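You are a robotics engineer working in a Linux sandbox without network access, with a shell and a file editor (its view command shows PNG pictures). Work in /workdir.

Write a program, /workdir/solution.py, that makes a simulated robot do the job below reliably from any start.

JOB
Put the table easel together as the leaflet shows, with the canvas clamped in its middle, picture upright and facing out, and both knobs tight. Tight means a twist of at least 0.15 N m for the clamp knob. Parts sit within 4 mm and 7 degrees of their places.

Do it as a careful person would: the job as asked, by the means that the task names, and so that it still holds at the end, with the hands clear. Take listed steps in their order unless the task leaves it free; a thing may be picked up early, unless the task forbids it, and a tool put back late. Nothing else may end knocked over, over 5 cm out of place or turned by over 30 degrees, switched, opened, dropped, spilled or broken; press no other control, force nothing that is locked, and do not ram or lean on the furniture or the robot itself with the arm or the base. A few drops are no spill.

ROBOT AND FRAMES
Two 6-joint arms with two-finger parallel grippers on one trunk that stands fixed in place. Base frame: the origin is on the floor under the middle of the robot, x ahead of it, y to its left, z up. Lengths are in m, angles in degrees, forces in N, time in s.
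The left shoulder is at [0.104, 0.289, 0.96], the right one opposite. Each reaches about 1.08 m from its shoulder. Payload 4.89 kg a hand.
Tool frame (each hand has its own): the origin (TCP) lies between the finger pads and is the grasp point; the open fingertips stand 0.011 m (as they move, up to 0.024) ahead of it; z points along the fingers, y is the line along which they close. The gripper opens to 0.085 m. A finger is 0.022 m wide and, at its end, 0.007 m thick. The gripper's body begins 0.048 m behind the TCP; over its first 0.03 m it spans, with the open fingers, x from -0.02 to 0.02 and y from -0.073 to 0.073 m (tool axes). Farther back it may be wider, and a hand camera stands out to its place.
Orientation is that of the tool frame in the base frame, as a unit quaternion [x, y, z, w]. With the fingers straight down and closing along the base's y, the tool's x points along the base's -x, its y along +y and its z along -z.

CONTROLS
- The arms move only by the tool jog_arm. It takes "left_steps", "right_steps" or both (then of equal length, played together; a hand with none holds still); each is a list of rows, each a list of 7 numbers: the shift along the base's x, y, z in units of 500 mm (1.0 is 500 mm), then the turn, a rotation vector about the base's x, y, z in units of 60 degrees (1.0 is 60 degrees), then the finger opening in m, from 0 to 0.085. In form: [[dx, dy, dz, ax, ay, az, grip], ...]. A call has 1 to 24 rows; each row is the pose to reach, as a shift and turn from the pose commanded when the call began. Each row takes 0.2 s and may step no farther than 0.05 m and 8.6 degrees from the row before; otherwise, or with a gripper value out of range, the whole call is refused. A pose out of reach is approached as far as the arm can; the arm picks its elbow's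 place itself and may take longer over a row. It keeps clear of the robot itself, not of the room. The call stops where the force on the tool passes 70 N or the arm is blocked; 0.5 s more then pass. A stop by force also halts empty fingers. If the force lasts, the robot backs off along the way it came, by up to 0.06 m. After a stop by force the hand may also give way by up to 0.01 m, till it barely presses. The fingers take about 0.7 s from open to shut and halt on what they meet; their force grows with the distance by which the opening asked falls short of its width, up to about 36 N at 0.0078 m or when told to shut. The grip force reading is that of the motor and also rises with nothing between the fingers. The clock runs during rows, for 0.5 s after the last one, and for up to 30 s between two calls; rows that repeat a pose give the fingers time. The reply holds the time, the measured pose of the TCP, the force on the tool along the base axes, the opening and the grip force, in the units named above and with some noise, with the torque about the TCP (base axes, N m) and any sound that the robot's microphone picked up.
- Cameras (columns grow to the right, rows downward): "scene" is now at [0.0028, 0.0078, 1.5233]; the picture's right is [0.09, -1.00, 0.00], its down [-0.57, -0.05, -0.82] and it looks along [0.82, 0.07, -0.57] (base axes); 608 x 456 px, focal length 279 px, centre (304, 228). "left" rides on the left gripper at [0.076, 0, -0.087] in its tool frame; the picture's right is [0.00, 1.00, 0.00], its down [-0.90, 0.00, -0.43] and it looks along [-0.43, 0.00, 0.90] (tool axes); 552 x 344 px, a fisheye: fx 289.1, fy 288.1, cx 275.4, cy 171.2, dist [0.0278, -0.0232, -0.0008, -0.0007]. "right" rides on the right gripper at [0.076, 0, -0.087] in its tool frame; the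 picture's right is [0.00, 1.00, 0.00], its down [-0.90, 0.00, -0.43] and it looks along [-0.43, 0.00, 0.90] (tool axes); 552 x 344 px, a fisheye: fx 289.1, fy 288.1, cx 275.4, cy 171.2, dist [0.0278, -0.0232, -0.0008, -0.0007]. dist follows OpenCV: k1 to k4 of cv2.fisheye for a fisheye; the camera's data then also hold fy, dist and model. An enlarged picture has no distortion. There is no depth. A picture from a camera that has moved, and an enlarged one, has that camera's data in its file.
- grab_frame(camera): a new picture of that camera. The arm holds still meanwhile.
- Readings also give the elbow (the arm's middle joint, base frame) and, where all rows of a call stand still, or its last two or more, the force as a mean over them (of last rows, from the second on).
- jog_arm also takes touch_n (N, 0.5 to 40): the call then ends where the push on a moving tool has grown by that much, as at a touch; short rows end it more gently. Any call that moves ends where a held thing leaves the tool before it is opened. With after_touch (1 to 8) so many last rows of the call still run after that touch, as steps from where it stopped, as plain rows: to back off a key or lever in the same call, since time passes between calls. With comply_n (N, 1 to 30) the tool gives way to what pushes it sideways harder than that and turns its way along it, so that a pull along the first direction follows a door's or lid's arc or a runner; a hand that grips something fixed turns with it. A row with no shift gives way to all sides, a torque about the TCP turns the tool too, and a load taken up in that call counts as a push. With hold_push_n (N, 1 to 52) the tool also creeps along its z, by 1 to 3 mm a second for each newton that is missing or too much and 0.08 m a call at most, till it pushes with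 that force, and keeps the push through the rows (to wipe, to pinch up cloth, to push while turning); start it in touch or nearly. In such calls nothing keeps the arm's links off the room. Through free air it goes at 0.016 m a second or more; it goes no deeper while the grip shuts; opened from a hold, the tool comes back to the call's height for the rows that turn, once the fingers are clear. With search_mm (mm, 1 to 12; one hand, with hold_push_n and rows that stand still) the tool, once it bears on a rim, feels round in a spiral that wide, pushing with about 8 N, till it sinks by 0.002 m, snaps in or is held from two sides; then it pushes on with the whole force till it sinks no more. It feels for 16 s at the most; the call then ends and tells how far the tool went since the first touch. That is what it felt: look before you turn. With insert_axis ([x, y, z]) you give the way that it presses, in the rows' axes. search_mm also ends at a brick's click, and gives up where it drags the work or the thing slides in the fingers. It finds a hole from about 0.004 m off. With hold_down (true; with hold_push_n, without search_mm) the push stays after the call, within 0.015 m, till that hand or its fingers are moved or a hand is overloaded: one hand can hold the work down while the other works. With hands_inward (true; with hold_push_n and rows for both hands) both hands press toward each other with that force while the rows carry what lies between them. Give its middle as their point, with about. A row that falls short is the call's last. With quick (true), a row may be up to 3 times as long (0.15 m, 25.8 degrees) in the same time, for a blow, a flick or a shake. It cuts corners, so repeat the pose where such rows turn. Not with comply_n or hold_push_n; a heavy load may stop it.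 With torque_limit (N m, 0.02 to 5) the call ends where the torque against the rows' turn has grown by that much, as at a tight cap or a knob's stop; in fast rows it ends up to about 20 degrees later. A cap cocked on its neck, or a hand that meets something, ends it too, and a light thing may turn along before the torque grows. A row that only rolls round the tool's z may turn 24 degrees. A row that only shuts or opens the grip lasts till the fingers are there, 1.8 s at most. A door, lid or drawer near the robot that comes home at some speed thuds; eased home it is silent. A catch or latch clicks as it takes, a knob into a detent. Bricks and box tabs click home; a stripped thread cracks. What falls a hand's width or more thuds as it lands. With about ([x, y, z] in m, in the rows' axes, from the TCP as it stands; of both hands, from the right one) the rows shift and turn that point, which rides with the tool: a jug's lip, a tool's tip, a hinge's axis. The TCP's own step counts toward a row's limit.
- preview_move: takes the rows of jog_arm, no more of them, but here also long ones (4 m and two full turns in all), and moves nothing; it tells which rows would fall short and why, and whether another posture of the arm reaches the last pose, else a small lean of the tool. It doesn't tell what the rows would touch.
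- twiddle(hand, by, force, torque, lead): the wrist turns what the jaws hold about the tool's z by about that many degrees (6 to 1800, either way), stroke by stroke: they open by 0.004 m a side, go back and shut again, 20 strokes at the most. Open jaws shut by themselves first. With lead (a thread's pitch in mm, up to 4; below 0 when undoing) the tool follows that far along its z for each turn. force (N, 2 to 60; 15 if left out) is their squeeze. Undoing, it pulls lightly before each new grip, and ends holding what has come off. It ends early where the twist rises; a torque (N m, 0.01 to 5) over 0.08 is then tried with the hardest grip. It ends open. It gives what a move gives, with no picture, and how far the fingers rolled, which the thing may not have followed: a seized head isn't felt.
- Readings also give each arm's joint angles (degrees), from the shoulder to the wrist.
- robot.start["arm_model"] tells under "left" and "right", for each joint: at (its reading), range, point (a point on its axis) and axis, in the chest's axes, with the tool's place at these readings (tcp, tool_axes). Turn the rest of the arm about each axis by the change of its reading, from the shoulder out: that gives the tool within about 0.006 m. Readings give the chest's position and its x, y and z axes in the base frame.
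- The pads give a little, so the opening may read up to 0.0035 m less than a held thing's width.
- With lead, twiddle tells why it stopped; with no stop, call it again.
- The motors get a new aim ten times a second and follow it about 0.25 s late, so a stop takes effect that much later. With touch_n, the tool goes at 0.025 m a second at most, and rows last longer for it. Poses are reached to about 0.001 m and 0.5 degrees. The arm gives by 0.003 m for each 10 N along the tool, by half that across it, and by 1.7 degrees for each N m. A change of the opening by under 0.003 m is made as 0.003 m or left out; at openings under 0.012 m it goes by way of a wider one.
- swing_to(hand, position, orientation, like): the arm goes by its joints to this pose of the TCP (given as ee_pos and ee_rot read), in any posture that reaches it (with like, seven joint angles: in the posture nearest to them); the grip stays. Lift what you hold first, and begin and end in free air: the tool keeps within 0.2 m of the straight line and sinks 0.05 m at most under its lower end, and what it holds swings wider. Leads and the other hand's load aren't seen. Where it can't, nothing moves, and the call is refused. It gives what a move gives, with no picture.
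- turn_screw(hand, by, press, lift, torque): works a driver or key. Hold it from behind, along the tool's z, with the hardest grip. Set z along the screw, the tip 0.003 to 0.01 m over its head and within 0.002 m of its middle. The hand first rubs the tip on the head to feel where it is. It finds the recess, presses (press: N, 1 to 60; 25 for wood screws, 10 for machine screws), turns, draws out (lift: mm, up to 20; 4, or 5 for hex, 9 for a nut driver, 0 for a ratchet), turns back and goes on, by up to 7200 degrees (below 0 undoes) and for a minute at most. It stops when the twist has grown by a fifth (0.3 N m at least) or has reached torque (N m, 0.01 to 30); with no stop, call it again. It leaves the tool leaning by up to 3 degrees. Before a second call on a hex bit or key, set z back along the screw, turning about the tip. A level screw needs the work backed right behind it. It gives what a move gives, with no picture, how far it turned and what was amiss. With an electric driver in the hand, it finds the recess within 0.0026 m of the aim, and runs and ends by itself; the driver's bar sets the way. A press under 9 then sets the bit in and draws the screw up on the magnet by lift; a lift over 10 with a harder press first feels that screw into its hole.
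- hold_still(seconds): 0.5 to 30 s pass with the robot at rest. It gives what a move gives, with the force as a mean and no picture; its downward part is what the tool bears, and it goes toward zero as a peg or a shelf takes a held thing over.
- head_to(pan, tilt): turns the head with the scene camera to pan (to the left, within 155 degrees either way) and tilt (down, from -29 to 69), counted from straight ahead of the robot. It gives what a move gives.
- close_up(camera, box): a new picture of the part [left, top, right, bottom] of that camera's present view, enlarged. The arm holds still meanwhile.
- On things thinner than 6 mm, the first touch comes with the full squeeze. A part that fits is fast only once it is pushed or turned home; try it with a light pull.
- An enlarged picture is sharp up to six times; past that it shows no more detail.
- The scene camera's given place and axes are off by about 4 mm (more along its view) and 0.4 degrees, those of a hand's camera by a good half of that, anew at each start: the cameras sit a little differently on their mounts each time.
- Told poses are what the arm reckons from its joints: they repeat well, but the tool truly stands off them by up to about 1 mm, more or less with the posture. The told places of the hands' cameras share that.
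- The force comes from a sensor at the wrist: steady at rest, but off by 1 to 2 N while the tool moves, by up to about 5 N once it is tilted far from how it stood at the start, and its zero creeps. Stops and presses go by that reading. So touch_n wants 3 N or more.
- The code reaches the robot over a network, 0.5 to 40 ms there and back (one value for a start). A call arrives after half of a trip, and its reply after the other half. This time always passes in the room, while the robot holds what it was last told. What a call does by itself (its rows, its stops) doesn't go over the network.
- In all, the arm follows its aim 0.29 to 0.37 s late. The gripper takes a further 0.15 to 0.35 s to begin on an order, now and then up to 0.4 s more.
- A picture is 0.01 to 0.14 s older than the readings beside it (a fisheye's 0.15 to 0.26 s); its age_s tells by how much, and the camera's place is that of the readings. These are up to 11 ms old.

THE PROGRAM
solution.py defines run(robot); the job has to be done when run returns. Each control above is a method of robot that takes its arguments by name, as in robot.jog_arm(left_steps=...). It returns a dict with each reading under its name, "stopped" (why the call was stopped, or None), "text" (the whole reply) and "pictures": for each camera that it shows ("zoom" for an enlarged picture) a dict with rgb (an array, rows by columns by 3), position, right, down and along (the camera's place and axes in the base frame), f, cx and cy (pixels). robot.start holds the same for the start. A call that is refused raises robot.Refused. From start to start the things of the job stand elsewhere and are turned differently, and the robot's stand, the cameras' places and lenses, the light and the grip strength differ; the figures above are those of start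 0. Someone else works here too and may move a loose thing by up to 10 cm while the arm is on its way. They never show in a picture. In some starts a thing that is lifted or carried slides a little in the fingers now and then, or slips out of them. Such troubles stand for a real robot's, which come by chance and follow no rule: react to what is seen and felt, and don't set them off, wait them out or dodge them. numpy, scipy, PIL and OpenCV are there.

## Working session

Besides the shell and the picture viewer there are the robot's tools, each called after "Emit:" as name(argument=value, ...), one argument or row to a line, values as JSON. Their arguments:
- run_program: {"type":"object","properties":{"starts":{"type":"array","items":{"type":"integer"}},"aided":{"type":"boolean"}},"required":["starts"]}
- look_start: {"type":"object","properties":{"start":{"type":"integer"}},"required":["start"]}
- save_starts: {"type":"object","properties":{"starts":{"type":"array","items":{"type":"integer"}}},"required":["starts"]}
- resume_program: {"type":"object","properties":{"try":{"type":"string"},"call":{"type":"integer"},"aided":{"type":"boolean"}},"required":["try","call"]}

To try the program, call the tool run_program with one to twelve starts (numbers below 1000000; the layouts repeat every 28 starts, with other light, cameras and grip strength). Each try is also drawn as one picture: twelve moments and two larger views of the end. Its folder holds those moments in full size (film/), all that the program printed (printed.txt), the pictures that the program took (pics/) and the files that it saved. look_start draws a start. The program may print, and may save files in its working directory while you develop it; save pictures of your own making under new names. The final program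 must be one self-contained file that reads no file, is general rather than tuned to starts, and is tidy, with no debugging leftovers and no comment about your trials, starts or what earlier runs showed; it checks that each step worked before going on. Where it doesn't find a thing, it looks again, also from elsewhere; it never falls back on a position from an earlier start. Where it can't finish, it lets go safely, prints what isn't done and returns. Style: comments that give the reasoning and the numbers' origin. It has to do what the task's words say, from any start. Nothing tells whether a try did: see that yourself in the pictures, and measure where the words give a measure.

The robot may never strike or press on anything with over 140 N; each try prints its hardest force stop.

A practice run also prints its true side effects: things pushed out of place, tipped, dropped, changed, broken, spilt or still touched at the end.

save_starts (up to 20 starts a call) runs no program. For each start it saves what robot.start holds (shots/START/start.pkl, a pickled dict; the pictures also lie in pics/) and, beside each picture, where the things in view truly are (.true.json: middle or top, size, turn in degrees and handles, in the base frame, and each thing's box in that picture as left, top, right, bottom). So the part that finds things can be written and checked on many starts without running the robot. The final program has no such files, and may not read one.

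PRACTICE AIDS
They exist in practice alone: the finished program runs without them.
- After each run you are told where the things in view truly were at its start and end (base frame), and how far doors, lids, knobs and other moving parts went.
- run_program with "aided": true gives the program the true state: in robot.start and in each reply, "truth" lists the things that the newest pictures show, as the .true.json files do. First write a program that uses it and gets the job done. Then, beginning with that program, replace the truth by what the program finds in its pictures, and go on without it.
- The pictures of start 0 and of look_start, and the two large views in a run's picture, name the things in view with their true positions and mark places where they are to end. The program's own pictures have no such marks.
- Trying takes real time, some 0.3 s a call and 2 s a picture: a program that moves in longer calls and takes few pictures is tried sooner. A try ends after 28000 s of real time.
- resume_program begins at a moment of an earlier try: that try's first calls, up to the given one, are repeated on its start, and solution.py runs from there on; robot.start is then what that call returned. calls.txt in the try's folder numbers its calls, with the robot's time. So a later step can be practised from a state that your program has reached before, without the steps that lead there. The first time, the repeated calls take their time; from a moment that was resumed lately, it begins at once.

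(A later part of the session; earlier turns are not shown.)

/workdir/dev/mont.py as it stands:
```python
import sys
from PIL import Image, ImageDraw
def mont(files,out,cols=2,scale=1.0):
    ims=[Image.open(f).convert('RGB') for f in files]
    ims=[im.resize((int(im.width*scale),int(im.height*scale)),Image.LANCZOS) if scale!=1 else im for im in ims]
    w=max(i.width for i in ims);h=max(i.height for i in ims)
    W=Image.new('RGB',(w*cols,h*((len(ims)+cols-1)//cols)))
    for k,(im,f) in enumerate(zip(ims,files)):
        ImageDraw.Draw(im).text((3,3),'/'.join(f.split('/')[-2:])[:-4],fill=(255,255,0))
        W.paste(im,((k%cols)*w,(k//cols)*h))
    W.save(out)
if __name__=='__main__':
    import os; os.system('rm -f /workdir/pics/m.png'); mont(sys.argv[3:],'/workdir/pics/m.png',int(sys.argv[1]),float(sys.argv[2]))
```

```bash
cd /workdir/dev; cat s8_easel.py
```

```text
# ---------------------------------------------------------------------------
# Putting the parts in their places
# ---------------------------------------------------------------------------

ATTEMPTS = 11           # at one step


class Seat:
    """Where a part belongs. It gets there along its own z axis, from above.

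    place: gives the part's pose when it is home; mates: the things that it meets on its way;
    rim: how far above home (mm) it first can catch on them; looks: the heights at which it is
    lined up by sight; spots: the points of it (mm) that those pictures are to show, seen about
    along sight; slant: how far it keeps to the front for each mm above the rim; push: the force
    (N) that the easel bears on the way in.
    """

    ways = list(itertools.product(SIDE, (0, 180)))      # hands, and their rolls on the grasps

    def __init__(self, part, place, mates, grasps, rim, looks, spots, sight, push=8, slant=0,
                 offset=np.eye(4)):
        self.part, self.place, self.mates, self.grasps = part, place, mates, grasps
        self.rim, self.looks, self.spots, self.sight = rim, looks, np.array(spots) * MM, sight
        self.push, self.slant, self.offset = push, slant, offset

    def at(self, height):
        return self.place() @ self.offset @ shift(-self.slant * max(0, height - self.rim - 3), 0, height)

    def height(self):
        """How far the part is above home, in mm."""
        return (inv(self.at(0)) @ self.part.place)[2, 3] / MM

    def is_over(self):
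        """Whether the part is on or near its way in."""
        return gap(self.part.place, self.at(self.height()))[0] < 15 * MM and self.height() > -8

    def is_home(self):
        """Whether the part is well within the 4 mm and 7 degrees that the job allows."""
        off = min((inv(self.place()) @ self.part.place @ twin for twin in self.part.kind.twins),
                  key=lambda off: gap(off, np.eye(4))[1])
        middle = self.part.kind.middle
        degrees = angle(off[:3, 2], Z) if self.part.kind.round else gap(off, np.eye(4))[1]
        return np.linalg.norm(apply(off, middle) - middle) < 3 * MM and degrees < 5

    def fill(self, rig):
        bring(rig, self)
        lower(rig, self)
        hand = self.part.hand
        let_go(rig, self.part)
        look_at_seat(rig, self, hand)
        if not self.is_home():
            raise Setback(f"the {self.part.kind.name} didn't stay in its place")


def usable(rig, seat):
    """For each hand the grasps with which it can bring the part home and leave it."""
    solids, wanted = rig.solids(but=[seat.part]), {hand: [] for hand in SIDE}
    for (hand, roll), grasp in itertools.product(seat.ways, seat.grasps):
        tool = grasp.tool @ turn(Z, roll)
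        tools = np.array([seat.at(0) @ tool, seat.at(0) @ tool @ shift(z=-40),
                          seat.at(seat.rim) @ tool, seat.at(seat.looks[0] + 12) @ tool])
        joints = solve_arm(hand, tools)
        if np.isnan(joints).any():
            continue
        fingers = padded(hand_balls(grasp.pinch.width + LET_GO), 0.035)
        finger_room = min(solids.clearance(placed_balls(T, fingers)) for T in tools)
        arm_room = min(solids.clearance(arm_at(hand, q)[1]) for q in joints)
        if finger_room > 0 and arm_room > 2 * MM:
            cost = grasp.cost + strain(joints).max() + max(0, 1 - arm_room / (20 * MM))
            wanted[hand] += map(Grasp(grasp.pinch, tool, cost).turned, seat.part.kind.twins)
    return {hand: sorted(grasps, key=lambda grasp: grasp.cost) for hand, grasps in wanted.items()}


def turn_to_suit(rig, part, wanted):
    """Of the turns that leave the held part the same, takes the one its grasp was chosen for."""
    best = min(wanted, key=lambda grasp: gap(grasp.tool, part.grasp.tool)[1] + 5 * grasp.cost)
    part.grasp = part.grasp.turned(inv(best.twin))
    part.place = rig.tool(part.hand) @ inv(part.grasp.tool)


def square_up(rig, but=()):
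    """Takes the fitted parts to be just in their seats."""
    for thing in rig.easel:
        if thing.seat and thing not in but:
            thing.place = thing.seat.place()


def play_of(rig, part):
    """How far a part of the easel may be from where it would be with everything square."""
    if part.kind is BASE:                   # it has about 1 mm of play in its cleats
        return Doubt(rig.easel, (0.7, 0.7, 0.1), (0.05, 0.05, 0.5))
    if part.kind is UPRIGHT:                # 0.2 mm of play each way in a socket 40 mm deep
        return Doubt([part], 0.4, (0.45, 0.45, 0.8), part.place @ shift(z=SOCKET_DEPTH / 2))
    return Doubt([part], (1.5, 1.5, 0.7), 0.7)


def views_of(rig, hand, points):
    """Pictures by the other hand, this one and the head, and the doubts of their cameras."""
    views = [rig.snap(camera, points) for camera in (OTHER[hand], hand, "scene")]
    return views, [camera_doubt(view) for view in views]


def look_at_joint(rig, seat):
    """Finds the held part and its mates in the same pictures, so that camera errors cancel."""
    part = seat.part
    views, doubts = views_of(rig, part.hand, np.vstack(
        [cube(spot, 22) for height in (seat.rim, seat.height())
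         for spot in apply(seat.at(height), seat.spots)]))
    square_up(rig)
    share = see_held(rig, part, views, seat.mates, [play_of(rig, mate) for mate in seat.mates] + doubts)
    square_up(rig, seat.mates)
    if share < 0.5:
        raise Setback(f"the {part.kind.name} isn't seen in the fingers")


def carry(rig, part, place, pace=4, **options):
    """Moves a held part straight to a pose, allowing for how the tool stands off its aim."""
    return rig.line(part.hand, place @ inv(part.place) @ rig.aim[part.hand], pace, **options)


def line_up(rig, seat):
    part, hand = seat.part, seat.part.hand
    above = seat.at(seat.looks[0] + 12) @ part.grasp.tool
    make_way(rig, hand, above)
    rig.travel(hand, above)
    for height in seat.looks:
        if carry(rig, part, seat.at(height), touch_n=6):
            raise Setback(f"the {part.kind.name} met something on its way")
        if height == seat.looks[0]:
            spots = np.vstack([apply(seat.at(h), seat.spots) for h in (seat.rim + 1, height)])
            home = solve_arm(hand, seat.at(0) @ part.grasp.tool)
            sight = np.array(seat.sight) * (1, SIDE[hand], 1)
            rig.watch(OTHER[hand], spots, sight, avoid=rig.body(hand, home))
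        for _ in range(3):
            look_at_joint(rig, seat)
            distance, degrees = gap(part.place, seat.at(height))
            carry(rig, part, seat.at(height))
            if distance < 4 * MM and degrees < 3:
                break


def feel_in(rig, seat):
    """From the rim, lets the hand feel round for the way in."""
    hand = seat.part.hand
    rig.play(hand, [rig.aim[hand]] * 4, hold_push_n=seat.push, search_mm=3,
             insert_axis=(-seat.at(0)[:3, 2]).tolist())
    rig.aim[hand] = rig.tool(hand)


def grope(rig, seat):
    """From the rim, tries spot after spot with a light touch, each time the likeliest one left.

    That is for where the hand's own search, which pushes with 8 N, would tip the easel.
    """
    part, spots = seat.part, np.mgrid[-3:3.1:0.2, -3:3.1:0.2].reshape(2, -1).T
    odds, aim = (1 + (spots ** 2).sum(1)) ** -2.0, np.zeros(2)
    for _ in range(10):
        tried = apply(inv(seat.at(0)) @ part.place, seat.spots[0])[:2] / MM
        # The chamfers draw a part in from about 0.7 mm off.
        odds *= 1 - 0.95 * np.exp(-(np.linalg.norm(spots - tried, axis=1) / 0.7) ** 4)
        # The joints' friction makes the part land beside its aim, much the same each time.
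        aim = spots[odds.argmax()] - np.clip(tried - aim, -1, 1)
        carry(rig, part, seat.at(seat.rim + 2) @ shift(*aim), rest=1)
        slide(rig, seat, 7, 0.7, 3.5)
        if seat.height() < seat.rim - 3:
            return


def lower(rig, seat):
    part = seat.part
    carry(rig, part, seat.at(seat.rim + 3), 3, touch_n=4, rest=1)
    if slide(rig, seat, min(8, seat.height() - 1), 0.7, 3.5) and seat.height() > seat.rim - 3:
        (feel_in if seat.push >= 8 else grope)(rig, seat)
        if seat.height() > seat.rim - 3:
            raise Setback(f"the {part.kind.name} didn't go in")
    if seat.height() > 6:
        slide(rig, seat, seat.height() - 4, 5 if seat.push >= 8 else 1.5, seat.push)
    slide(rig, seat, seat.height() + 4, 0.7, min(5, seat.push))
    if abs(seat.height()) > 3:
        raise Setback(f"the {part.kind.name} isn't home")


def slide(rig, seat, mm, pace, force):
    hand = seat.part.hand
    return rig.line(hand, moved(rig.aim[hand], -seat.at(0)[:3, 2] * mm * MM), pace, touch_n=force)


def look_at_seat(rig, seat, hand):
    """Finds how a part sits once the hand has left it."""
    part, things = seat.part, [*seat.mates, seat.part]
    views, doubts = views_of(rig, hand, np.vstack(
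        [cube(spot, 30) for spot in apply(seat.place(), [*seat.spots, part.kind.middle])]))
    square_up(rig)
    part.place = seat.place()
    fit(views, things, rig.seen(), [play_of(rig, thing) for thing in things] + doubts)
    if support(views, [part], rig.seen())[0] < 0.5:
        raise Setback(f"the {part.kind.name} isn't seen in its place")


def take_stock(rig, seat, start_over):
    """After a setback: backs the part out if it is still held, and else finds out where it is."""
    part = seat.part
    with contextlib.suppress(Setback):
        rig.rest(1.5)                       # fingers that have lost their part need time to shut
    if part.hand:
        if seat.is_over() and seat.height() < seat.looks[0]:
            slide(rig, seat, seat.height() - seat.looks[0], 3, 8)
        if not start_over or part.kind is CANVAS:       # laid flat, the canvas can't be taken again
            return
        set_down(rig, part)
    if part.place is not None:
        part.place = seat.place() if seat.is_over() and seat.height() < seat.rim else part.rested
    clear_away(rig)
    guess = part.place
    locate(rig, part, guess)
    if guess is not None and gap(guess, part.place)[0] > 10 * MM:
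        # Whatever lay along its way may have been pushed aside.
        trail = np.vstack([placed_balls(between(guess, part.place, share), part.kind.balls)
                           for share in np.linspace(0, 1, 6)])
        for other in [thing for thing in rig.things if thing is not part and thing not in rig.easel]:
            if (other.place is not None
                    and other.kind.solids.clearance(placed_balls(inv(other.place), trail)) < 3 * MM):
                with contextlib.suppress(Setback):      # it is looked for again when it is due
                    locate(rig, other, other.place)


def clear_away(rig):
    for hand in SIDE:
        if not rig.opening[hand]:
            open_and_leave(rig, hand)
        rig.park(hand)


def bring(rig, seat):
    """Brings the part from wherever it is to just over its seat."""
    square_up(rig)
    wanted = usable(rig, seat)
    fetch(rig, seat.part, wanted)
    turn_to_suit(rig, seat.part, wanted[seat.part.hand])
    line_up(rig, seat)


def put_in(rig, seat):
    """Does one step of the leaflet, afresh after each setback."""
    part = seat.part
    for attempt in range(ATTEMPTS):
        try:
            rig.whim = 0.4 * max(0, attempt - 1)
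            if attempt or part.place is None:
                take_stock(rig, seat, start_over=attempt in (4, 8))
            if part.hand or not seat.is_home():
                seat.fill(rig)
            part.seat = seat
            rig.easel.append(part)
            return
        except Setback as setback:
            print(f"Setback: {setback}.")
    raise Setback(f"the {part.kind.name} couldn't be put in")


# ---------------------------------------------------------------------------
# The knobs. No arm reaches over the studs, so the wrist can't roll them on: the
# hand comes from the front and swings about the stud, stroke by stroke.
# ---------------------------------------------------------------------------

THREAD_START = 6.8      # so far over the rail (mm) a knob that is slipped on meets the thread
THREAD_TURNS = 6        # from there to the rail
PITCH = 1               # mm
# A knob that turns freely reads up to 0.12 N m. Once it bears, the twist grows by 0.011 N m a
# degree until the pads slip, at 0.3 to 0.65 N m. The first 30 degrees of a stroke can be lost
# on its twelve sides. So two strokes that each end over TIGHT leave it well over the 0.15 asked.
SHORTEST_STROKE, TIGHT = 60, 0.2
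# Whenever a hand is at work on the easel, the pegs creep out under the ledge, by up to 0.4 mm
# a stroke. They are pressed home after each of these rounds of strokes, before they are 4 mm out.
ROUNDS = (4, 7, 7, 7, 7, 7, 7)


class Stud(Seat):
    """A knob's seat. Heights count from the start of the thread."""

    ways = [("left", 0)]        # that arm reaches farther round; from below, its camera sees the hole
    to_go = firm = 0            # degrees that are left to turn; strokes that have ended tight

    def is_home(self):
        return self.firm >= 2 and super().is_home()

    def fill(self, rig):
        knob, hand = self.part, self.ways[0][0]
        if knob.hand or not self.is_over() or self.height() > self.rim - 3:
            bring(rig, self)
            rig.park(OTHER[hand])
            first = max(-55, sweep(rig, self, hand, knob.grasp.tool)[0])
            lower(rig, self)
            # The first stroke is made while the hand still holds the knob square to the stud.
            swing(rig, hand, self.place(), first, first / 360 * PITCH)
            self.to_go, self.firm = THREAD_TURNS * 360 + first, 0
            let_go(rig, knob)
        for strokes in ROUNDS:
            screw_down(rig, self, hand, strokes)
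            if self.firm >= 2:
                break
            press_pegs(rig)
        look_at_seat(rig, self, hand)
        if not self.is_home():
            raise Setback("a knob didn't get tight on the rail")


def sweep(rig, seat, hand, tool):
    """Between which turns about the stud (degrees) the hand is free with this grasp."""
    solids = rig.solids(but=[seat.part])
    balls = padded(hand_balls(KNOB.pinches[0].width + LET_GO), 0.07)    # a swinging wrist cuts corners

    def free(yaw):
        at = seat.place() @ turn(Z, yaw) @ tool
        q, drawn_back = solve_arm(hand, np.array([at, at @ shift(z=-40)]))
        return (strain(q) < 0.6 and strain(drawn_back) < 1.5
                and solids.clearance(placed_balls(at, balls)) > 0
                and solids.clearance(arm_at(hand, q)[1]) > 10 * MM)
    return [way * max(itertools.takewhile(lambda far: free(way * far), range(0, 95, 5)), default=0)
            for way in (-1, 1)]


def swing(rig, hand, axis, degrees, mm):
    """Turns the tool about the z axis of a pose while it moves so far along it."""
    shares = np.linspace(0, 1, int(abs(degrees) / 8.4) + 2)
    return rig.play(hand, [axis @ turn(Z, degrees * share) @ shift(z=mm * share) @ inv(axis)
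                           @ rig.aim[hand] for share in [*shares[1:], 1]])


def height_on_stud(rig, seat, hand):
    """How far over the rail the knob is seen, in mm."""
    knob = seat.part
    view = rig.snap(hand, cube(knob.middle(), 35))
    fit([view], [*seat.mates, knob], rig.seen(),
        [Doubt([view], 1, 0.1), Doubt([knob], (0.3, 0.3, 1.5), (1, 1, 0.01), knob.place)])
    return (inv(seat.place()) @ knob.place)[2, 3] / MM


def screw_down(rig, seat, hand, strokes):
    """Gives a knob that is on its stud so many strokes, or as many as make it tight."""
    knob, axis = seat.part, seat.place()
    grasp, (low, high) = max(((grasp, sweep(rig, seat, hand, grasp.tool)) for grasp in seat.grasps),
                             key=lambda option: np.ptp(option[1]) - 50 * option[0].cost)
    opening, yaw = grasp.pinch.width + LET_GO, 0
    height = max(0, seat.to_go / 360 * PITCH)
    knob.place = axis @ shift(z=height)
    rig.set_fingers(hand, opening)
    rig.travel(hand, knob.place @ grasp.tool @ shift(z=-40))
    rig.glide(hand, knob.place @ grasp.tool, 5)
    # A thread may catch late, and pads may slip. One picture tells the height to about 1.5 mm.
    seat.to_go = max(seat.to_go, (height_on_stud(rig, seat, hand) - 1.6) / PITCH * 360)

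    def twist_read():
        return np.dot(rig.reading[hand + "_ft_torque"], axis[:3, 2])

    for _ in range(strokes):
        span = min(max(seat.to_go, SHORTEST_STROKE), high - low)
        start = np.clip(span / 2, low + span, high)
        begin, end = np.maximum(0, seat.to_go - np.array((0, span))) / 360 * PITCH
        if swing(rig, hand, axis, start - yaw, begin - height):
            raise Setback("the open hand was stopped at a knob")
        rig.set_fingers(hand, 0)
        if abs(rig.width(hand) - grasp.pinch.width) > 4 * MM:
            raise Setback("a knob isn't on its stud")
        stopped = swing(rig, hand, axis, -span, end - begin)
        yaw, height, seat.to_go = start - span, end, seat.to_go - span
        # The sensor's zero changes with the hand's pose, so it is read again there, unloaded.
        loaded = twist_read()
        rig.set_fingers(hand, opening)
        seat.firm += loaded - twist_read() > TIGHT
        if stopped or seat.firm >= 2:
            seat.to_go = 0                  # only a knob that bears stops a stroke
            break
    knob.place = axis @ shift(z=height)
    rig.glide(hand, rig.aim[hand] @ shift(z=-40), 8)


def press_pegs(rig, hand="left"):
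    """Pushes both pegs home with an edge of the shut fingertips, which pass under the ledge."""
    rig.set_fingers(hand, 0)
    for peg in (thing for thing in rig.easel if thing.kind is PEG):
        clear, near, past = (peg.seat.place() @ frame((PEG_HEAD + out) * MM * Z, leaning(105), Y)
                             @ pose((11 * MM, 0, -fingertip(0))) for out in (30, 9, -6))
        make_way(rig, hand, clear)
        rig.travel(hand, clear)
        rig.glide(hand, near, 5, touch_n=5, rest=1)
        rig.line(hand, past, 0.7, touch_n=5)        # a peg slides at 2 N; over 6 N tips the easel
        rig.glide(hand, clear, 10)


def pegs_are_home(rig, hand="right"):
    """Looks at the pegs from the side, and at the base, which a knob's twist turns in its cleats."""
    square_up(rig)
    base, pegs = rig.easel[0], [thing for thing in rig.easel if thing.kind is PEG]
    heads = np.vstack([apply(peg.place, cube(PEG_HEAD / 2 * MM * Z, 6)) for peg in pegs])
    rig.park(OTHER[hand])
    rig.watch(hand, heads, (0.4, 0.9, 0), (0.22, 0.27))
    views, doubts = views_of(rig, hand, cube(apply(base.place @ BLOCK, (0, 0, 0)), (50, 90, 60)))
    fit(views, [base, *pegs], rig.seen(),
        [Doubt(rig.easel, (1.5, 1.5, 0.1), (0.05, 0.05, 1.5)),
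         *(Doubt([peg], (0.5, 0.5, 3), (0.7, 0.7, 0.01), peg.place) for peg in pegs), *doubts])
    return all(peg.seat.is_home() for peg in pegs) and support(views, pegs, rig.seen())[0] > 0.5


def settle_pegs(rig):
    for _ in range(4):
        with contextlib.suppress(Setback):
            press_pegs(rig)
            if pegs_are_home(rig):
                return
    raise Setback("the pegs have crept out and can't be pressed home")


# ---------------------------------------------------------------------------
# The job
# ---------------------------------------------------------------------------

def leaning(degrees, yaw=0):
    """The direction toward the easel's back, tipped down and then turned to the left."""
    return (turn(Z, yaw) @ turn(Y, degrees))[:3, 0]


def seats(rig):
    """The leaflet's steps 2 to 9. Its step 1, the base, lies ready between its cleats."""
    uprights, pegs, knobs = ([t for t in rig.things if t.kind is kind] for kind in (UPRIGHT, PEG, KNOB))
    base, ledge, canvas, clamp, rail, cup = (next(t for t in rig.things if t.kind is kind)
                                             for kind in (BASE, LEDGE, CANVAS, CLAMP, RAIL, CUP))
    both = [(0, -SPAN, 0), (0, SPAN, 0)]

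    def across(height):
        """Midway between the uprights, so high above their feet."""
        right, left = (upright.place @ shift(z=height) for upright in uprights)
        return frame((right + left)[:3, 3] / 2, (right + left)[:3, 2], (left - right)[:3, 3])

    def from_front(pinch, bite):
        """Grasps by a bar's thickness, in its middle."""
        spot = pinch.at[:3, 3] / MM - (pinch.size[0] / 2 / MM, 0, 0)
        return [grasp_at(pinch, spot, X, Z, bite)]

    for upright, y in zip(uprights, (-SPAN, SPAN)):
        yield Seat(upright, lambda y=y: base.place @ BLOCK @ shift(0, y, -SOCKET_DEPTH), [base],
                   [grasp_at(UPRIGHT.pinches[0], (0, 0, 115), leaning(lean), Y, 9, lean / 50)
                    for lean in (15, 25)],
                   SOCKET_DEPTH, [SOCKET_DEPTH + 13], [(0, 0, 0)], (0.6, 0.6, -0.55))
    for peg, upright in zip(pegs, uprights):
        yield Seat(peg, lambda upright=upright: upright.place @ shift(-7, 0, PEG_HOLE) @ ALONG_HOLE,
                   [base, upright],
                   [grasp_at(PEG.pinches[0], (0, 0, 12), leaning(90 + lean), Y, 5, lean / 50)
                    for lean in (15, 25, 35)],
                   PEG_PIN, [PEG_PIN + 8], [(0, 0, -PEG_PIN), (0, 0, 0)], (0.45, 0.8, -0.4), push=3.5)
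    ledge_height, from_side = PEG_HOLE + 7, (0.6, 0.75, -0.25)
    rim = UPRIGHT_LENGTH - ledge_height
    yield Seat(ledge, lambda: across(ledge_height), uprights, from_front(LEDGE.pinches[1], 16),
               rim, [rim + 36, rim + 11], both, from_side)
    # Beside an upright, 14 mm of the canvas are free for the fingers. Where the arms don't reach
    # that far back, the canvas is stood on the ledge more upright and settles back by itself.
    by_edge = [grasp_at(CANVAS.pinches[0], (0, 80 * side, z), leaning(lean, -90 * side), X, bite, cost)
               for side in (1, -1) for z, cost in ((65, 0), (40, 0.2))
               for lean, bite in ((20, 9), (35, 7), (50, 5))]
    for tilt in (0, 5, 10):
        seat = Seat(canvas, lambda: ledge.place @ shift(-15.3, 0, BAR), [ledge, *uprights], by_edge,
                    7, [7 + 15], [(0, -80, 0), (0, 80, 0), (0, 0, 60)], (0.9, 0.3, -0.4), slant=1,
                    offset=shift(-8) @ turn(Y, -tilt) @ shift(8))
        if any(grasp.cost < 0.6 for grasp in usable(rig, seat)["left"]):
            break
    yield seat
    clamp_height = ledge_height + BAR + CANVAS_HEIGHT
    rim = UPRIGHT_LENGTH - clamp_height
    yield Seat(clamp, lambda: across(clamp_height), uprights, from_front(CLAMP.pinches[1], 8),
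               rim, [rim + 36, rim + 11], both, from_side)
    rim = STUD_END - UPRIGHT_LENGTH
    yield Seat(rail, lambda: across(UPRIGHT_LENGTH), uprights, from_front(RAIL.pinches[1], 18),
               rim, [rim + 10], both, from_side)
    rim -= RAIL_THICKNESS + THREAD_START
    for knob, upright in zip(knobs, uprights):
        yield Stud(knob, lambda upright=upright: upright.place @ shift(z=UPRIGHT_LENGTH + RAIL_THICKNESS),
                   [upright, rail],
                   [grasp_at(KNOB.pinches[0], (0, 0, 16), leaning(lean), Y, 8, lean / 100)
                    for lean in (8, 20, 35)],
                   rim, [rim + 6], [(0, 0, 0)], (0.15, 1, 0), push=3, offset=shift(z=THREAD_START))
    yield Seat(cup, lambda: base.place @ CUP_RECESS @ shift(z=-RECESS_DEPTH), [base],
               [grasp_at(CUP.pinches[0], (0, 0, 28), leaning(lean), Y, 8, (90 - lean) / 100)
                for lean in (90, 70, 50, 35)],
               RECESS_DEPTH, [RECESS_DEPTH + 12], [(0, 0, 0)], (0.5, 0.7, -0.5))


def survey(rig):
    """Finds the board, the parts in its holders and the four that lie loose."""
    for attempt in range(3):
        try:
            find_board(rig)
            views = calibrate(rig)
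            break
        except Setback:
            if attempt == 2:
                raise
    for kind in (CLAMP, CUP, KNOB, KNOB):
        rig.things.append(Thing(kind))
        with contextlib.suppress(Setback):              # it is looked for again when it is due
            locate(rig, rig.things[-1], views=views)


def run(robot):
    rig = Rig(robot)
    try:
        survey(rig)
        for seat in seats(rig):
            put_in(rig, seat)
            if seat.part.kind in (RAIL, KNOB):
                settle_pegs(rig)
        print("The easel is put together, and both knobs are tight.")
    except (Setback, robot.Refused) as trouble:
        left = ", ".join(thing.kind.name for thing in rig.things if thing not in rig.easel)
        print(f"Not finished: {trouble}. Still to be fitted: {left or 'all parts'}.")
    with contextlib.suppress(Setback, robot.Refused):
        for thing in rig.things:
            if thing.hand:
                set_down(rig, thing)
        if rig.things:
            clear_away(rig)
```

```bash
cd /workdir/runs/028_start0; ls; ls film pics | head -50; tail -5 calls.txt | cut -c1-400; cat /workdir/dev/t10.py; cat /workdir/dev/dbg.py
```

```text
calls.txt
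film
film.png
log.txt
pics
printed.txt
r001_board.pkl
r002_board.pkl
r003_board.pkl
r004_board.pkl
r005_board.pkl
r006_board.pkl
r007_board.pkl
r008_board.pkl
r009_board.pkl
r010_board.pkl
r011_board.pkl
r012_board.pkl
r013_board.pkl
r014_clamp.pkl
r016_cup.pkl
r018_knob.pkl
r020_knob.pkl
solution.py
state.pkl
v001_scene_c4.jpg
v002_left_c6.jpg
v003_left_c8.jpg
v004_left_c10.jpg
v005_left_c12.jpg
v006_right_c15.jpg
v007_right_c17.jpg
v008_right_c20.jpg
v009_right_c23.jpg
v010_right_c26.jpg
v011_scene_c28.jpg
v012_scene_c29.jpg
v013_scene_c30.jpg
v014_right_c32.jpg
v015_right_c34.jpg
v016_right_c36.jpg
v017_right_c38.jpg
v018_right_c40.jpg
v019_right_c42.jpg
v020_right_c47.jpg
v021_right_c52.jpg
film:
00_0s.png
01_2s.png
02_15s.png
03_22s.png
04_34s.png
05_41s.png
06_55s.png
07_76s.png
08_108s.png
09_122s.png
10_153s.png
11_155s.png

pics:
000_left.json
000_left.png
000_right.json
000_right.png
000_scene.json
000_scene.png
003_scene.json
003_scene.png
004_zoom.json
004_zoom.png
006_zoom.json
006_zoom.png
009_zoom.json
009_zoom.png
012_zoom.json
012_zoom.png
014_zoom.json
014_zoom.png
018_zoom.json
018_zoom.png
021_zoom.json
021_zoom.png
025_zoom.json
025_zoom.png
029_zoom.json
029_zoom.png
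033_zoom.json
033_zoom.png
036_zoom.json
036_zoom.png
037_zoom.json
037_zoom.png
038_zoom.json
038_zoom.png
041_zoom.json
50 136.4 s jog_arm
51 137.7 s jog_arm
52 137.7 s close_up
53 153.3 s jog_arm
54 155.3 s jog_arm
def wanted_for(rig,part):
    keep=[(t,t.place) for t in rig.things]; u=globals()['usable']; globals()['usable']=lambda *a:{'left':[Grasp(CANVAS.pinches[0],np.eye(4))]}
    for seat in seats(rig):
        if seat.part is part: break
        seat.part.place=seat.place()
    globals()['usable']=u; w=usable(rig,seat)
    for t,p in keep: t.place=p
    return seat,w
def dump(rig,part):
    hand=part.hand; rig.park(hand); part.hand=None; rig.set_fingers(hand,0.085); part.place=shift(z=-700)@part.place
def run(robot):
    rig=Rig(robot); survey(rig); canvas=next(t for t in rig.things if t.kind is CANVAS)
    for t in rig.things[-4:]: log('FOUND',t.kind.name,None if t.place is None else ((apply(inv(rig.board.place),t.middle())*1000).round(),round(angle(t.place[:3,2],Z))))
    pick_up(rig,canvas,{'left':[],'right':all_grasps(CANVAS)},0); dump(rig,canvas); save_state(rig,'state1.pkl')
    for part in rig.things[-4:]:
        x=apply(inv(rig.board.place),part.middle())[0]
        if not(x>0.15 or x<-0.165 or (part.kind is CLAMP and x>0.05)): continue
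        seat,w=wanted_for(rig,part); _cur[0]=seat
        for attempt in range(4):
            try:
                rig.whim=0.4*max(0,attempt-1)
                if attempt:
                    try: rig.rest(1.5)
                    except Setback: pass
                    if not part.hand: clear_away(rig); locate(rig,part,part.rested)
                fetch(rig,part,w); log('FETCHED',part.kind.name,attempt); dump(rig,part); break
            except Setback as e: log('Setback',e)
# ---- development only ----
import time as _time, pickle as _pickle
from PIL import Image as _Image
np.set_printoptions(suppress=True, precision=2, linewidth=200)
_n=[0]; _rig=[None]; SAVE=True; TOFILE=__name__!='solution'
def log(*a):
    r=_rig[0]
    line=f"[{r.reading['time'] if r else 0:.0f}s c{getattr(r,'calls',0)}] "+' '.join(map(str,a))
    if TOFILE: open('log.txt','a').write(line+'\n')
    else: print(line,flush=True)
def rel(T,B=None):
    B=_rig[0].board.place if B is None else B
    D=inv(B)@T; return f"{(D[:3,3]*1000).round(2)} r{Rotation.from_matrix(D[:3,:3]).as_rotvec(degrees=True).round(2)}"
def overlay(view,things,world):
    im=np.ascontiguousarray((255*(view.rgb/255)**0.8).astype(np.uint8))
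    for t in things:
        p,_=t.kind.shape.edges(apply(inv(t.place),view.place[:3,3])); p=apply(t.place,p)[::2]
        for u in view.project(p[view.shows(p,world)])[0]: im[int(round(u[1])),int(round(u[0]))]=(0,255,0) if not t.hand else (0,255,255)
    return im
_fit=fit
def fit(views,things,world,doubts):
    _fit(views,things,world,doubts)
    if SAVE:
        for v in views:
            if not hasattr(v,'tag'): v.tag='x'
            _Image.fromarray(overlay(v,things,world)).save(f'v{v.tag}.jpg',quality=92)
_snap=Rig.snap
def snap(self,camera,points):
    v=_snap(self,camera,points); _n[0]+=1; v.tag=f'{_n[0]:03d}_{camera}_c{self.calls}'; return v
Rig.snap=snap
class _Robot:
    def __init__(s,robot,rig): s._r=robot; s._rig=rig; s.start=robot.start; s.Refused=robot.Refused
    def __getattr__(s,name):
        f=getattr(s._r,name)
        def g(**kw):
            t=_time.time(); r=f(**kw); s._rig.calls+=1; s._rig.spent[name]=s._rig.spent.get(name,0)+_time.time()-t
            if 'truth' in r:
                s._rig.truth=r['truth']; s._rig.truths.append(r['truth'])
            if r.get('stopped'): log('STOP',name,r['stopped'][:160])
            for k in r:
                if 'sound' in k or 'hear' in k: log('SOUND',k,r[k])
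            return r
        return g
_init=Rig.__init__
def init(self,robot):
    self.calls=0; self.spent={}; self.truths=[]; self.truth=robot.start.get('truth',[]); _rig[0]=self; _init(self,_Robot(robot,self))
Rig.__init__=init
def save_state(rig,name='state.pkl'):
    st=dict(board=rig.board.place,correction=rig.correction,mount=rig.mount,head=rig.head,opening=rig.opening,aim=rig.aim,calls=rig.calls,
        lenses={c:{k:(v if k!='rgb' else np.zeros(v.shape,np.uint8)) for k,v in l.items()} for c,l in rig.lenses.items()},
        things=[(t.kind.name,t.place,t.hand,None if not t.hand else (t.grasp.tool,t.kind.pinches.index(t.grasp.pinch)),0) for t in rig.things])
    _pickle.dump(st,open(name,'wb')); log('saved',name)
def load_state(robot,path):
    st=_pickle.load(open(path,'rb')); robot.start['pictures']=st['lenses']; rig=Rig(robot); rig.searching=False
    for k in('correction','mount','head','opening','aim','calls'): setattr(rig,k,st[k])
    rig.board.place=st['board']; K={k.name:k for k in(BASE,UPRIGHT,PEG,LEDGE,CANVAS,CLAMP,RAIL,KNOB,CUP)}
    for n,p,h,g,f in st['things']:
        t=Thing(K[n],p); t.hand=h; pass
        if h: t.grasp=Grasp(t.kind.pinches[g[1]],g[0])
        rig.things.append(t)
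    rig.easel=rig.things[:1]
    return rig
def mark_seated(rig,kinds):
    rig.easel=rig.things[:1]; out=[]; u=globals()['usable']; globals()['usable']=lambda *a:{'left':[Grasp(CANVAS.pinches[0],np.eye(4))]}
    for seat in seats(rig):
        out.append(seat)
        if seat.part.kind in kinds: seat.part.seat=seat; rig.easel.append(seat.part)
    globals()['usable']=u
    return out
def record(rig,name,views,extra=None):
    if not SAVE: return
    st=dict(reading={k:v for k,v in rig.reading.items() if k not in('pictures','truth')},board=rig.board.place,extra=extra,
        things=[(t.kind.name,t.place,t.hand,None if not t.hand else (t.grasp.tool,t.kind.pinches.index(t.grasp.pinch)),0) for t in rig.things],
        views=[dict({k:v for k,v in vars(w).items() if k not in('rgb','tones')},png=cv2.imencode('.png',w.rgb.astype(np.uint8))[1]) for w in views])
    _pickle.dump(st,open(f'r{views[0].tag[:3]}_{name}.pkl','wb'))
def replay(path):
    import glob,os
    st=_pickle.load(open(path,'rb')); pics=sorted(glob.glob(os.path.dirname(path)+'/pics/*_zoom.png'))
    rig=Rig.__new__(Rig); _rig[0]=rig; rig.reading=st['reading']; rig.board=Thing(BOARD,st['board']); rig.room=Thing(ROOM); rig.things=[]
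    K={k.name:k for k in(BASE,UPRIGHT,PEG,LEDGE,CANVAS,CLAMP,RAIL,KNOB,CUP)}
    for n,p,h,g,f in st['things']:
        t=Thing(K[n],p); t.hand=h; pass
        if h: t.grasp=Grasp(t.kind.pinches[g[1]],g[0])
        rig.things.append(t)
    views=[]
    for d in st['views']:
        P=d['place']; v=View(d['camera'],dict(rgb=cv2.imdecode(d['png'],1),position=P[:3,3],right=P[:3,0],down=P[:3,1],along=P[:3,2],f=d['focal'],cx=d['centre'][0]+.5,cy=d['centre'][1]+.5),np.eye(4),d['robot_balls']); v.tag=d['tag']; views.append(v)
    return rig,views,st['extra']
_fit2=fit
def fit(views,things,world,doubts):
    if SAVE and hasattr(views[0],'tag') and not hasattr(views[0],'recorded'):
        views[0].recorded=True; record(_rig[0],things[0].kind.name.replace(' ','_'),views,[_rig[0].things.index(t) for t in things if t in _rig[0].things])
    _fit2(views,things,world,doubts)
```

```bash
cd /workdir/dev; python3 mont.py 2 1 ../runs/028_start0/film/09_122s.png ../runs/028_start0/film/10_153s.png ../runs/028_start0/film/11_155s.png ../runs/028_start3/film/11*.png; cat mock.py; cat m1.py
```

```text
"""kinematic stand-in for the robot: plans only"""
import sys,pickle,json,time,numpy as np,traceback,importlib.util
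def load(path='/workdir/solution.py'):
    spec=importlib.util.spec_from_file_location('solution',path); S=importlib.util.module_from_spec(spec); sys.modules['solution']=S; spec.loader.exec_module(S); return S
from scipy.spatial.transform import Rotation
class Mock:
    class Refused(Exception): pass
    def __init__(s,S,start):
        s.S=S; s.start=pickle.load(open(f'/workdir/shots/{start}/start.pkl','rb')); s.r={k:v for k,v in s.start.items() if k not in('pictures',)}
        s.T={h:S.pose(s.r[h+'_ee_pos'],Rotation.from_quat(s.r[h+'_ee_rot']).as_matrix()) for h in S.SIDE}; s.w={h:0.0 for h in S.SIDE}; s.rig=None; s.worst=(1,None); s.r['text']=''
    def jog_arm(s,left_steps=None,right_steps=None,**o):
        S=s.S; r=dict(s.r); r['stopped']=None
        for h,rows in(('left',left_steps),('right',right_steps)):
            if rows is None: continue
            assert 1<=len(rows)<=24
            T0=s.T[h]; P=T0
            for row in rows:
                T=S.pose(T0[:3,3]+np.array(row[:3])*0.5,Rotation.from_rotvec(np.array(row[3:6])*60,degrees=True).as_matrix()@T0[:3,:3])
                d,a=S.gap(P,T)
                if d>0.05 or a>8.6: raise s.Refused(f'row {d} {a}')
                q=S.solve_arm(h,T)
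                if np.isnan(q).any(): S.log('MOCK out of range',h,S.rel(T))
                else:
                    r[h+'_joint angles']=np.insert(q,2,0).tolist()
                    if s.rig and s.rig.board.place is not None:
                        links=S.arm_at(h,q)[1]; c=min(s.rig.solids().clearance(links),S.ball_clearance(np.vstack([links,S.placed_balls(T,S.hand_balls(s.rig.width(h)))]),s.rig.body(S.OTHER[h],load=False)))
                        if c<0: S.log('MOCK clash',h,round(c*1000,1))
                P=T; r['time']+=max(0.2,d/0.025 if 'touch_n' in o else 0)
            s.T[h]=T; r[h+'_ee_pos']=T[:3,3].tolist(); r[h+'_ee_rot']=Rotation.from_matrix(T[:3,:3]).as_quat().tolist()
            r[h+'_grip_width']=rows[-1][6] if rows[-1][6]>0 else s.w[h]
        r['time']+=0.5; s.r=r; return r
    def hold_still(s,seconds): return s.r
    def head_to(s,**k): return s.r
def setup(S,start):
    m=Mock(S,start); rig=S.Rig(m); m.rig=rig
    tr=json.load(open(f'/workdir/shots/{start}/pics/000_scene.true.json'))
    return m,rig,tr
def stub(S,m):
    class V: place=np.eye(4)
    def snap(self,camera,points):
        v=S.View.__new__(S.View); v.place=np.eye(4); return v
    S.Rig.snap=snap; S.fit=lambda *a:None; S.support=lambda *a:(1.0,100)
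    if not hasattr(S,'_take0'): S._take0=S.take
    def take(rig,hand,part,grasp):
        m.w[hand]=grasp.pinch.width; return S._take0(rig,hand,part,grasp)
    S.take=take
    if not hasattr(S,'_slide0'): S._slide0=S.slide
    S.slide=lambda rig,seat,mm,*a: S._slide0(rig,seat,min(mm,seat.height()),*a)
    def locate(rig,part,guess=None,views=()):
        part.place=part.rested=S.shift(z=10)@guess
    S.locate=locate
    S.height_on_stud=lambda *a:0
    if not hasattr(S,'_swing0'): S._swing0=S.swing
    def swing(rig,hand,axis,deg,mm):
        m.w[hand]=S.KNOB.pinches[0].width; r=S._swing0(rig,hand,axis,deg,mm)
        m.turned=getattr(m,'turned',0)+max(0,-deg)
        if deg<0 and m.turned>2200: rig.reading=dict(rig.reading,**{hand+'_ft_torque':[0,0,.4]})
        return r
    S.swing=swing
    if not hasattr(S,'_leave0'): S._leave0=S.open_and_leave
    def leave(rig,hand): m.turned=0; S._leave0(rig,hand)
    S.open_and_leave=leave
from mock import *
S=load(); L=json.load(open('layouts.json')); S.SAVE=False
quiet='-v' not in sys.argv
first=int(([a[2:] for a in sys.argv if a.startswith('-f')]+[0])[0])
for start in [int(a) for a in sys.argv[1:] if a[0]!='-']:
    m,rig,_=setup(S,start); stub(S,m); rig.searching=False; t=time.process_time()
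    lg=S.log
    if quiet: S.log=lambda *a: lg(*a) if 'MOCK' in str(a[0]) else None
    for hand in S.SIDE: rig.glide(hand, S.frame((0.47, S.SIDE[hand] * 0.5, 1.08), -S.Z, S.Y), 42)
    B=S.pose((*L[str(start)]['board'],.742)); rig.board.place=B; rig.things=[S.Thing(k,B@at) for k,at in S.PRESENTED]; rig.easel=rig.things[:1]
    loose=[S.from_truth(*x) for x in L[str(start)]['loose']]
    for k,n,spots in((S.CLAMP,1,[S.shift(-30,-230,7)]),(S.KNOB,2,[S.shift(-120,-150),S.shift(140,-170)]),(S.CUP,1,[S.shift(-120,-380)])):
        have=[t for t in loose if t.kind is k]; rig.things+=(have+[S.Thing(k,B@s) for s in spots])[:n]
    try:
        for i,seat in enumerate(S.seats(rig)):
            if i<first: seat.part.place=seat.place(); seat.part.seat=seat; rig.easel.append(seat.part); continue
            t1=time.process_time(); S.put_in(rig,seat)
            if time.process_time()-t1>20: lg('slow',seat.part.kind.name,time.process_time()-t1)
        lg('OK',start,f'cpu {time.process_time()-t:.0f}')
    except Exception as e:
        lg('FAIL',start,seat.part.kind.name,repr(e)); 
        if not quiet or not isinstance(e,S.Setback): traceback.print_exc()
    S.log=lg
```

View /workdir/pics/m.png

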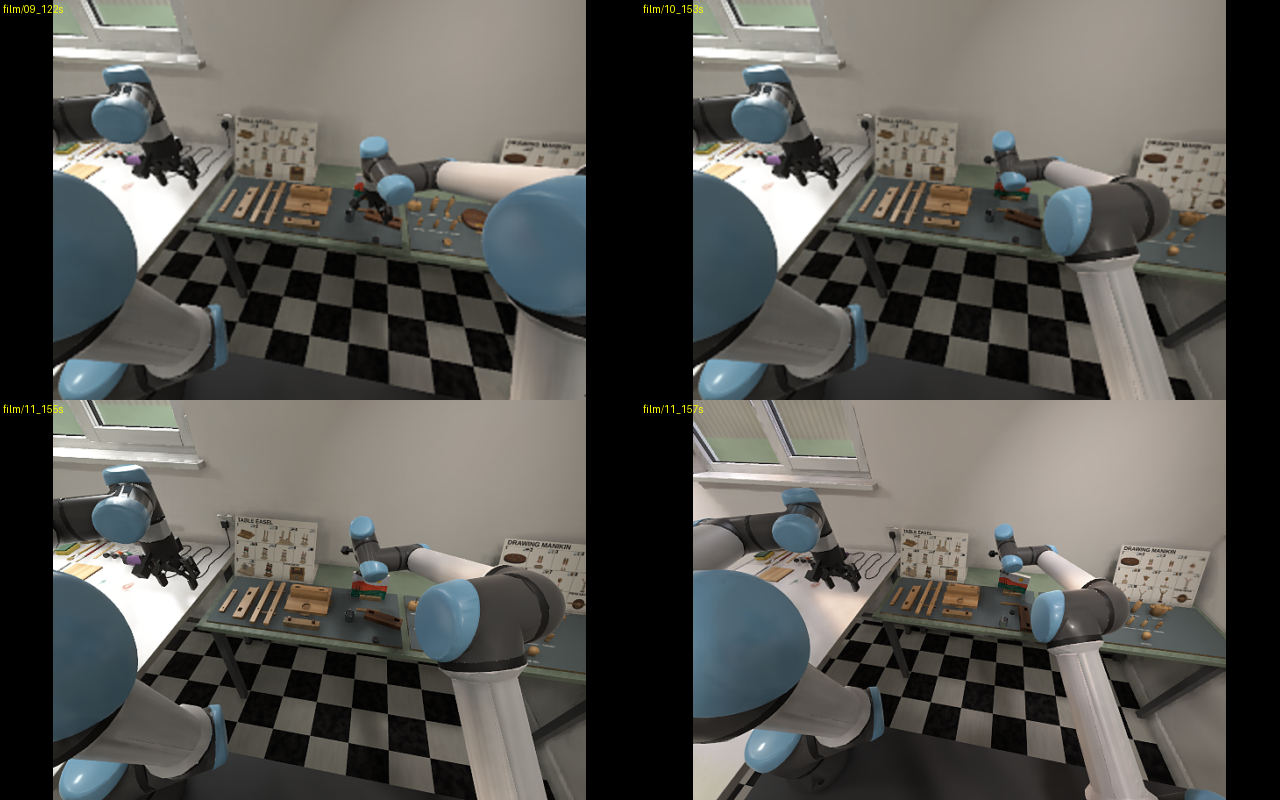

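```bash
cd /workdir/runs; for f in 021*/log.txt 027*/log.txt 028*/log.txt; do grep -B1 "confirm .* True" $f | grep best_fit | awk -v f=$f '{print $4,$8,f}'; done | sort -k1,1 -k2,2n | awk '{a[$1]=a[$1]" "$2} END{for(k in a) print k,a[k]}'; echo; for f in 021*/log.txt 027*/log.txt 028*/log.txt; do grep -B1 "confirm .* False" $f | grep best_fit | awk -v f=$f '{print $4,$8,f}'; done | sort -k1,1 -k2,2n | awk '{a[$1]=a[$1]" "$2} END{for(k in a) print k,a[k]}'; ls 028_start15/v*; cd ../dev; cat t3.py t5.py
```

```text
knob  0.61 0.64 0.64 0.74 0.74 0.76 0.76 0.76 0.76 0.77 0.78 0.79 0.79 0.79 0.79 0.8 0.8 0.8 0.8 0.8 0.81 0.81 0.81 0.81 0.81 0.81 0.81 0.81 0.82 0.82 0.82 0.83 0.83 0.83 0.83 0.83 0.83 0.83 0.83 0.84 0.84 0.84 0.84 0.84 0.84 0.84 0.84 0.84 0.84 0.85 0.85 0.85 0.85 0.85 0.85 0.85 0.85 0.85 0.85 0.86 0.86 0.86 0.86 0.86 0.86 0.86 0.86 0.87 0.87 0.87 0.87 0.87 0.88 0.88 0.88 0.89 0.89 0.9
cup  0.69 0.71 0.72 0.72 0.72 0.74 0.76 0.77 0.77 0.77 0.77 0.78 0.78 0.78 0.79 0.79 0.8 0.8 0.8 0.8 0.8 0.81 0.81 0.81 0.83 0.84 0.84 0.84
peg  0.63 0.75 0.76 0.77 0.77 0.78
clamp  0.65 0.66 0.76 0.77 0.78 0.78 0.79 0.79 0.8 0.8 0.8 0.81 0.81 0.81 0.81 0.82 0.82 0.82 0.83 0.83 0.83 0.84 0.84 0.85 0.86 0.86 0.87 0.87 0.88 0.88 0.88 0.89 0.89 0.89 0.89 0.9 0.9 0.91 0.91 0.92 0.92 0.93

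knob  0.22 0.36 0.39 0.4 0.41 0.47 0.49 0.54 0.56 0.56 0.58
clamp  0.23 0.25 0.53
028_start15/v001_scene_c4.jpg
028_start15/v002_left_c6.jpg
028_start15/v003_left_c8.jpg
028_start15/v004_left_c10.jpg
028_start15/v005_left_c12.jpg
028_start15/v006_right_c15.jpg
028_start15/v007_right_c17.jpg
028_start15/v008_right_c20.jpg
028_start15/v009_right_c23.jpg
028_start15/v010_right_c26.jpg
028_start15/v011_scene_c28.jpg
028_start15/v012_scene_c29.jpg
028_start15/v013_scene_c30.jpg
028_start15/v014_right_c32.jpg
028_start15/v015_right_c34.jpg
028_start15/v016_right_c36.jpg
028_start15/v017_right_c38.jpg
028_start15/v018_right_c40.jpg
028_start15/v019_right_c42.jpg
028_start15/v020_right_c44.jpg
028_start15/v021_right_c47.jpg
028_start15/v022_right_c51.jpg
028_start15/v023_right_c53.jpg
028_start15/v024_scene_c54.jpg
028_start15/v025_right_c56.jpg
028_start15/v026_right_c58.jpg
028_start15/v027_right_c64.jpg
def loose_from_truth(rig, truth):
    out={}
    for t in truth:
        k={'canvas clamp':CLAMP,'clamp knob':KNOB,'rinsing cup':CUP}.get(t['name'])
        if k: out.setdefault(k,[]).append(t)
    return out
def wrap(name,after):
    f=globals()[name]
    def g(*a,**k):
        t=_time.process_time(); r=f(*a,**k); after(r,_time.process_time()-t,*a); return r
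    globals()[name]=g
_cur=[None]
def where(seat):
    p=seat.part; h=p.hand; rig=_rig[0]
    return f"{rel(p.place,seat.place())} F{rig.force(h)@seat.place()[:3,:3] if h else ''} T{np.array(rig.reading[h+'_ft_torque'])@seat.place()[:3,:3] if h else ''}"
wrap('usable',lambda r,t,rig,seat:(_cur.__setitem__(0,seat),log('== usable',seat.part.kind.name,{h:[float(round(g.cost,2)) for g in r[h][::len(seat.part.kind.twins)]][:8] for h in r},f'{t:.1f}s')))
wrap('any_hold',lambda r,t,rig,part:log('any_hold',r[2],round(r[0].pinch.width,3),r[0].opening,rel(part.place@r[0].entry),r[1],'skew',round(gap(r[0].tool,r[0].entry)[1]),f'{t:.1f}s'))
wrap('choose_pick',lambda r,t,rig,part,w,n:(r or part in rig.things) and log('pick',r and (r[2],round(r[0].pinch.width,3),rel(r[0].tool,np.eye(4)),r[1],'skew',round(gap(r[0].tool,r[0].entry)[1]),'passes',len(r[3])),f'{t:.1f}s'))
wrap('take',lambda r,t,rig,hand,part,g:log('take',r,hand,rig.reading[hand+'_grip_width'],rig.reading[hand+'_grasp_force'],rel(part.grasp.tool,g.tool) if r else ''))
wrap('see_held',lambda r,t,rig,part,views,*a:log('see_held',round(r,2),[tuple(np.round(support([v],[part],rig.seen()),2).tolist()) for v in views],'grasp',rel(part.grasp.tool,np.eye(4))))
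wrap('see_lying',lambda r,t,rig,hand,part,*a:log('see_lying',r,rel(part.place)))
wrap('look_at_joint',lambda r,t,rig,seat:log('  joint',where(seat),[rel(m.place,rig.things[0].place@BLOCK) for m in seat.mates if m.kind is UPRIGHT]))
wrap('carry',lambda r,t,*a:log('  carry',where(_cur[0])))
wrap('slide',lambda r,t,*a:log('  slide',where(_cur[0])))
wrap('feel_in',lambda r,t,*a:log('  feel',where(_cur[0]),[l for l in _rig[0].reading['text'].split('\n') if not l.startswith(('left_','right_','chest','head','time'))]))
wrap('grope',lambda r,t,*a:log('  groped'))
wrap('hand_over',lambda r,t,rig,part,g,place:log('handed to',part.hand,rel(place)))
_play=Rig.play
def play(self,hand,poses,**o):
    r=_play(self,hand,poses,**o)
    for l in self.reading['text'].split('\n'):
        if any(w in l for w in('leant','sound','heard','click','thud','crack','touch')) and 'first touch' not in l: log('NOTE',l)
    return r
Rig.play=play
def from_truth(name,centre,yaw,tilt):
    k={'canvas clamp':CLAMP,'clamp knob':KNOB,'rinsing cup':CUP}[name]
    return Thing(k,pose(centre)@turn(Z,yaw+90)@turn(Y,tilt)@pose(-k.middle))
wrap('spot_in',lambda r,t,rig,kind,views:log('spot_in',kind.name,len(views),None if r is None else rel(r),f'{t:.0f}s'))
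wrap('best_fit',lambda r,t,views,part,w,places,mm:log('   best_fit',part.kind.name,len(views),len(places),mm,round(r,2),rel(part.place)))
wrap('confirm',lambda r,t,rig,part,*a:log('confirm',part.kind.name,r))
wrap('look_at_seat',lambda r,t,rig,seat,h:log('seat',rel(seat.part.place,seat.place()),seat.is_home()))
_print=print
def print(*a,**k):
    if TOFILE: log(*a)
    _print(*a,**k)
wrap('sweep',lambda r,t,*a:log('  sweep',r))
wrap('height_on_stud',lambda r,t,rig,seat,h:log('  on stud',round(r,2)))
_tw=[0]
def _sw(r,t,rig,hand,axis,deg,mm):
    if deg<0: _tw[0]=(round(deg),np.dot(rig.reading[hand+'_ft_torque'],axis[:3,2]),axis,rig.force(hand))
wrap('swing',_sw)
_sf=Rig.set_fingers
def set_fingers(self,hand,o):
    _sf(self,hand,o)
    if _tw[0] and o>0:
        d,t,axis,F=_tw[0]; log('  stroke',d,round(t-np.dot(self.reading[hand+'_ft_torque'],axis[:3,2]),2),((F-self.force(hand))@axis[:3,:3]).round(1)); _tw[0]=0
Rig.set_fingers=set_fingers
_k=[0]
def _pi(r,t,rig,seat):
    log('DONE',seat.part.kind.name,f'cpu {t:.0f}')
    if SAVE: save_state(rig,f'state{_k[0]}.pkl')
    _k[0]+=1
wrap('put_in',_pi)
wrap('survey',lambda r,t,rig:save_state(rig))
wrap('set_down',lambda r,t,rig,p,*a:log('set_down',rel(p.place)))
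wrap('press_pegs',lambda r,t,*a:log('pressed pegs'))
wrap('pegs_are_home',lambda r,t,rig:log('pegs home',r,[rel(p.place,p.seat.place()) for p in rig.easel if p.kind is PEG],'base',rel(rig.easel[0].place)))
```

```bash
cd /workdir/dev; python3 mont.py 2 1 ../runs/028_start15/v020*.jpg ../runs/028_start15/v021*.jpg ../runs/028_start15/v025*.jpg ../runs/028_start15/v026*.jpg; cd ../runs; grep -B1 "confirm .* True" 021*/log.txt 027*/log.txt 028*/log.txt | grep best_fit | awk '$8<0.75' | cut -c1-170
```

```text
021_start56/log.txt-[88s c38]    best_fit cup 2 2 2 0.74 [ -48.01 -192.92    0.63] r[  0.6   -0.03 -40.58]
021_start58/log.txt-[88s c38]    best_fit cup 2 2 2 0.72 [  50.42 -255.48    0.37] r[ -0.68  -0.87 122.57]
021_start58/log.txt-[1673s c767]    best_fit knob 2 1 2 0.61 [100.24  52.94 306.87] r[ 0.15 10.08 -0.4 ]
021_start59/log.txt-[411s c190]    best_fit peg 2 1 2 0.63 [ -45.8  -171.43    3.74] r[  9.66 -88.52  11.09]
021_start60/log.txt-[1924s c940]    best_fit knob 2 1 2 0.74 [ 98.73  53.06 309.21] r[ 0.58 11.24 -0.78]
027_start11/log.txt-[128s c47]    best_fit cup 2 2 2 0.69 [-128.68 -395.83    0.78] r[  0.08  -0.44 144.1 ]
027_start19/log.txt-[107s c39]    best_fit cup 2 2 2 0.72 [-123.24 -395.39    1.13] r[ -0.45   0.28 105.91]
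027_start19/log.txt-[207s c77]    best_fit knob 2 2 2 0.74 [ 166.28 -327.41    1.09] r[14.44 87.86 10.  ]
027_start3/log.txt-[164s c60]    best_fit knob 2 2 2 0.64 [  87.21 -289.1    82.09] r[102.99  16.15 128.5 ]
028_start15/log.txt-[155s c58]    best_fit knob 2 2 2 0.64 [ 26.85 -89.22   1.53] r[ 87.74 -87.74  54.84]
028_start19/log.txt-[102s c40]    best_fit cup 2 2 2 0.71 [-123.23 -395.46    0.88] r[-0.57  0.   32.11]
028_start26/log.txt-[250s c91]    best_fit clamp 2 1 2 0.66 [   0.61 -214.79    6.96] r[  0.17   0.01 -96.01]
028_start6/log.txt-[81s c35]    best_fit clamp 2 4 2 0.65 [172.63  69.39 -17.58] r[-114.45    4.51 -135.21]
028_start8/log.txt-[96s c38]    best_fit cup 2 2 2 0.72 [ -69.48 -302.34   -0.2 ] r[ -0.06  -0.69 -86.9 ]
```

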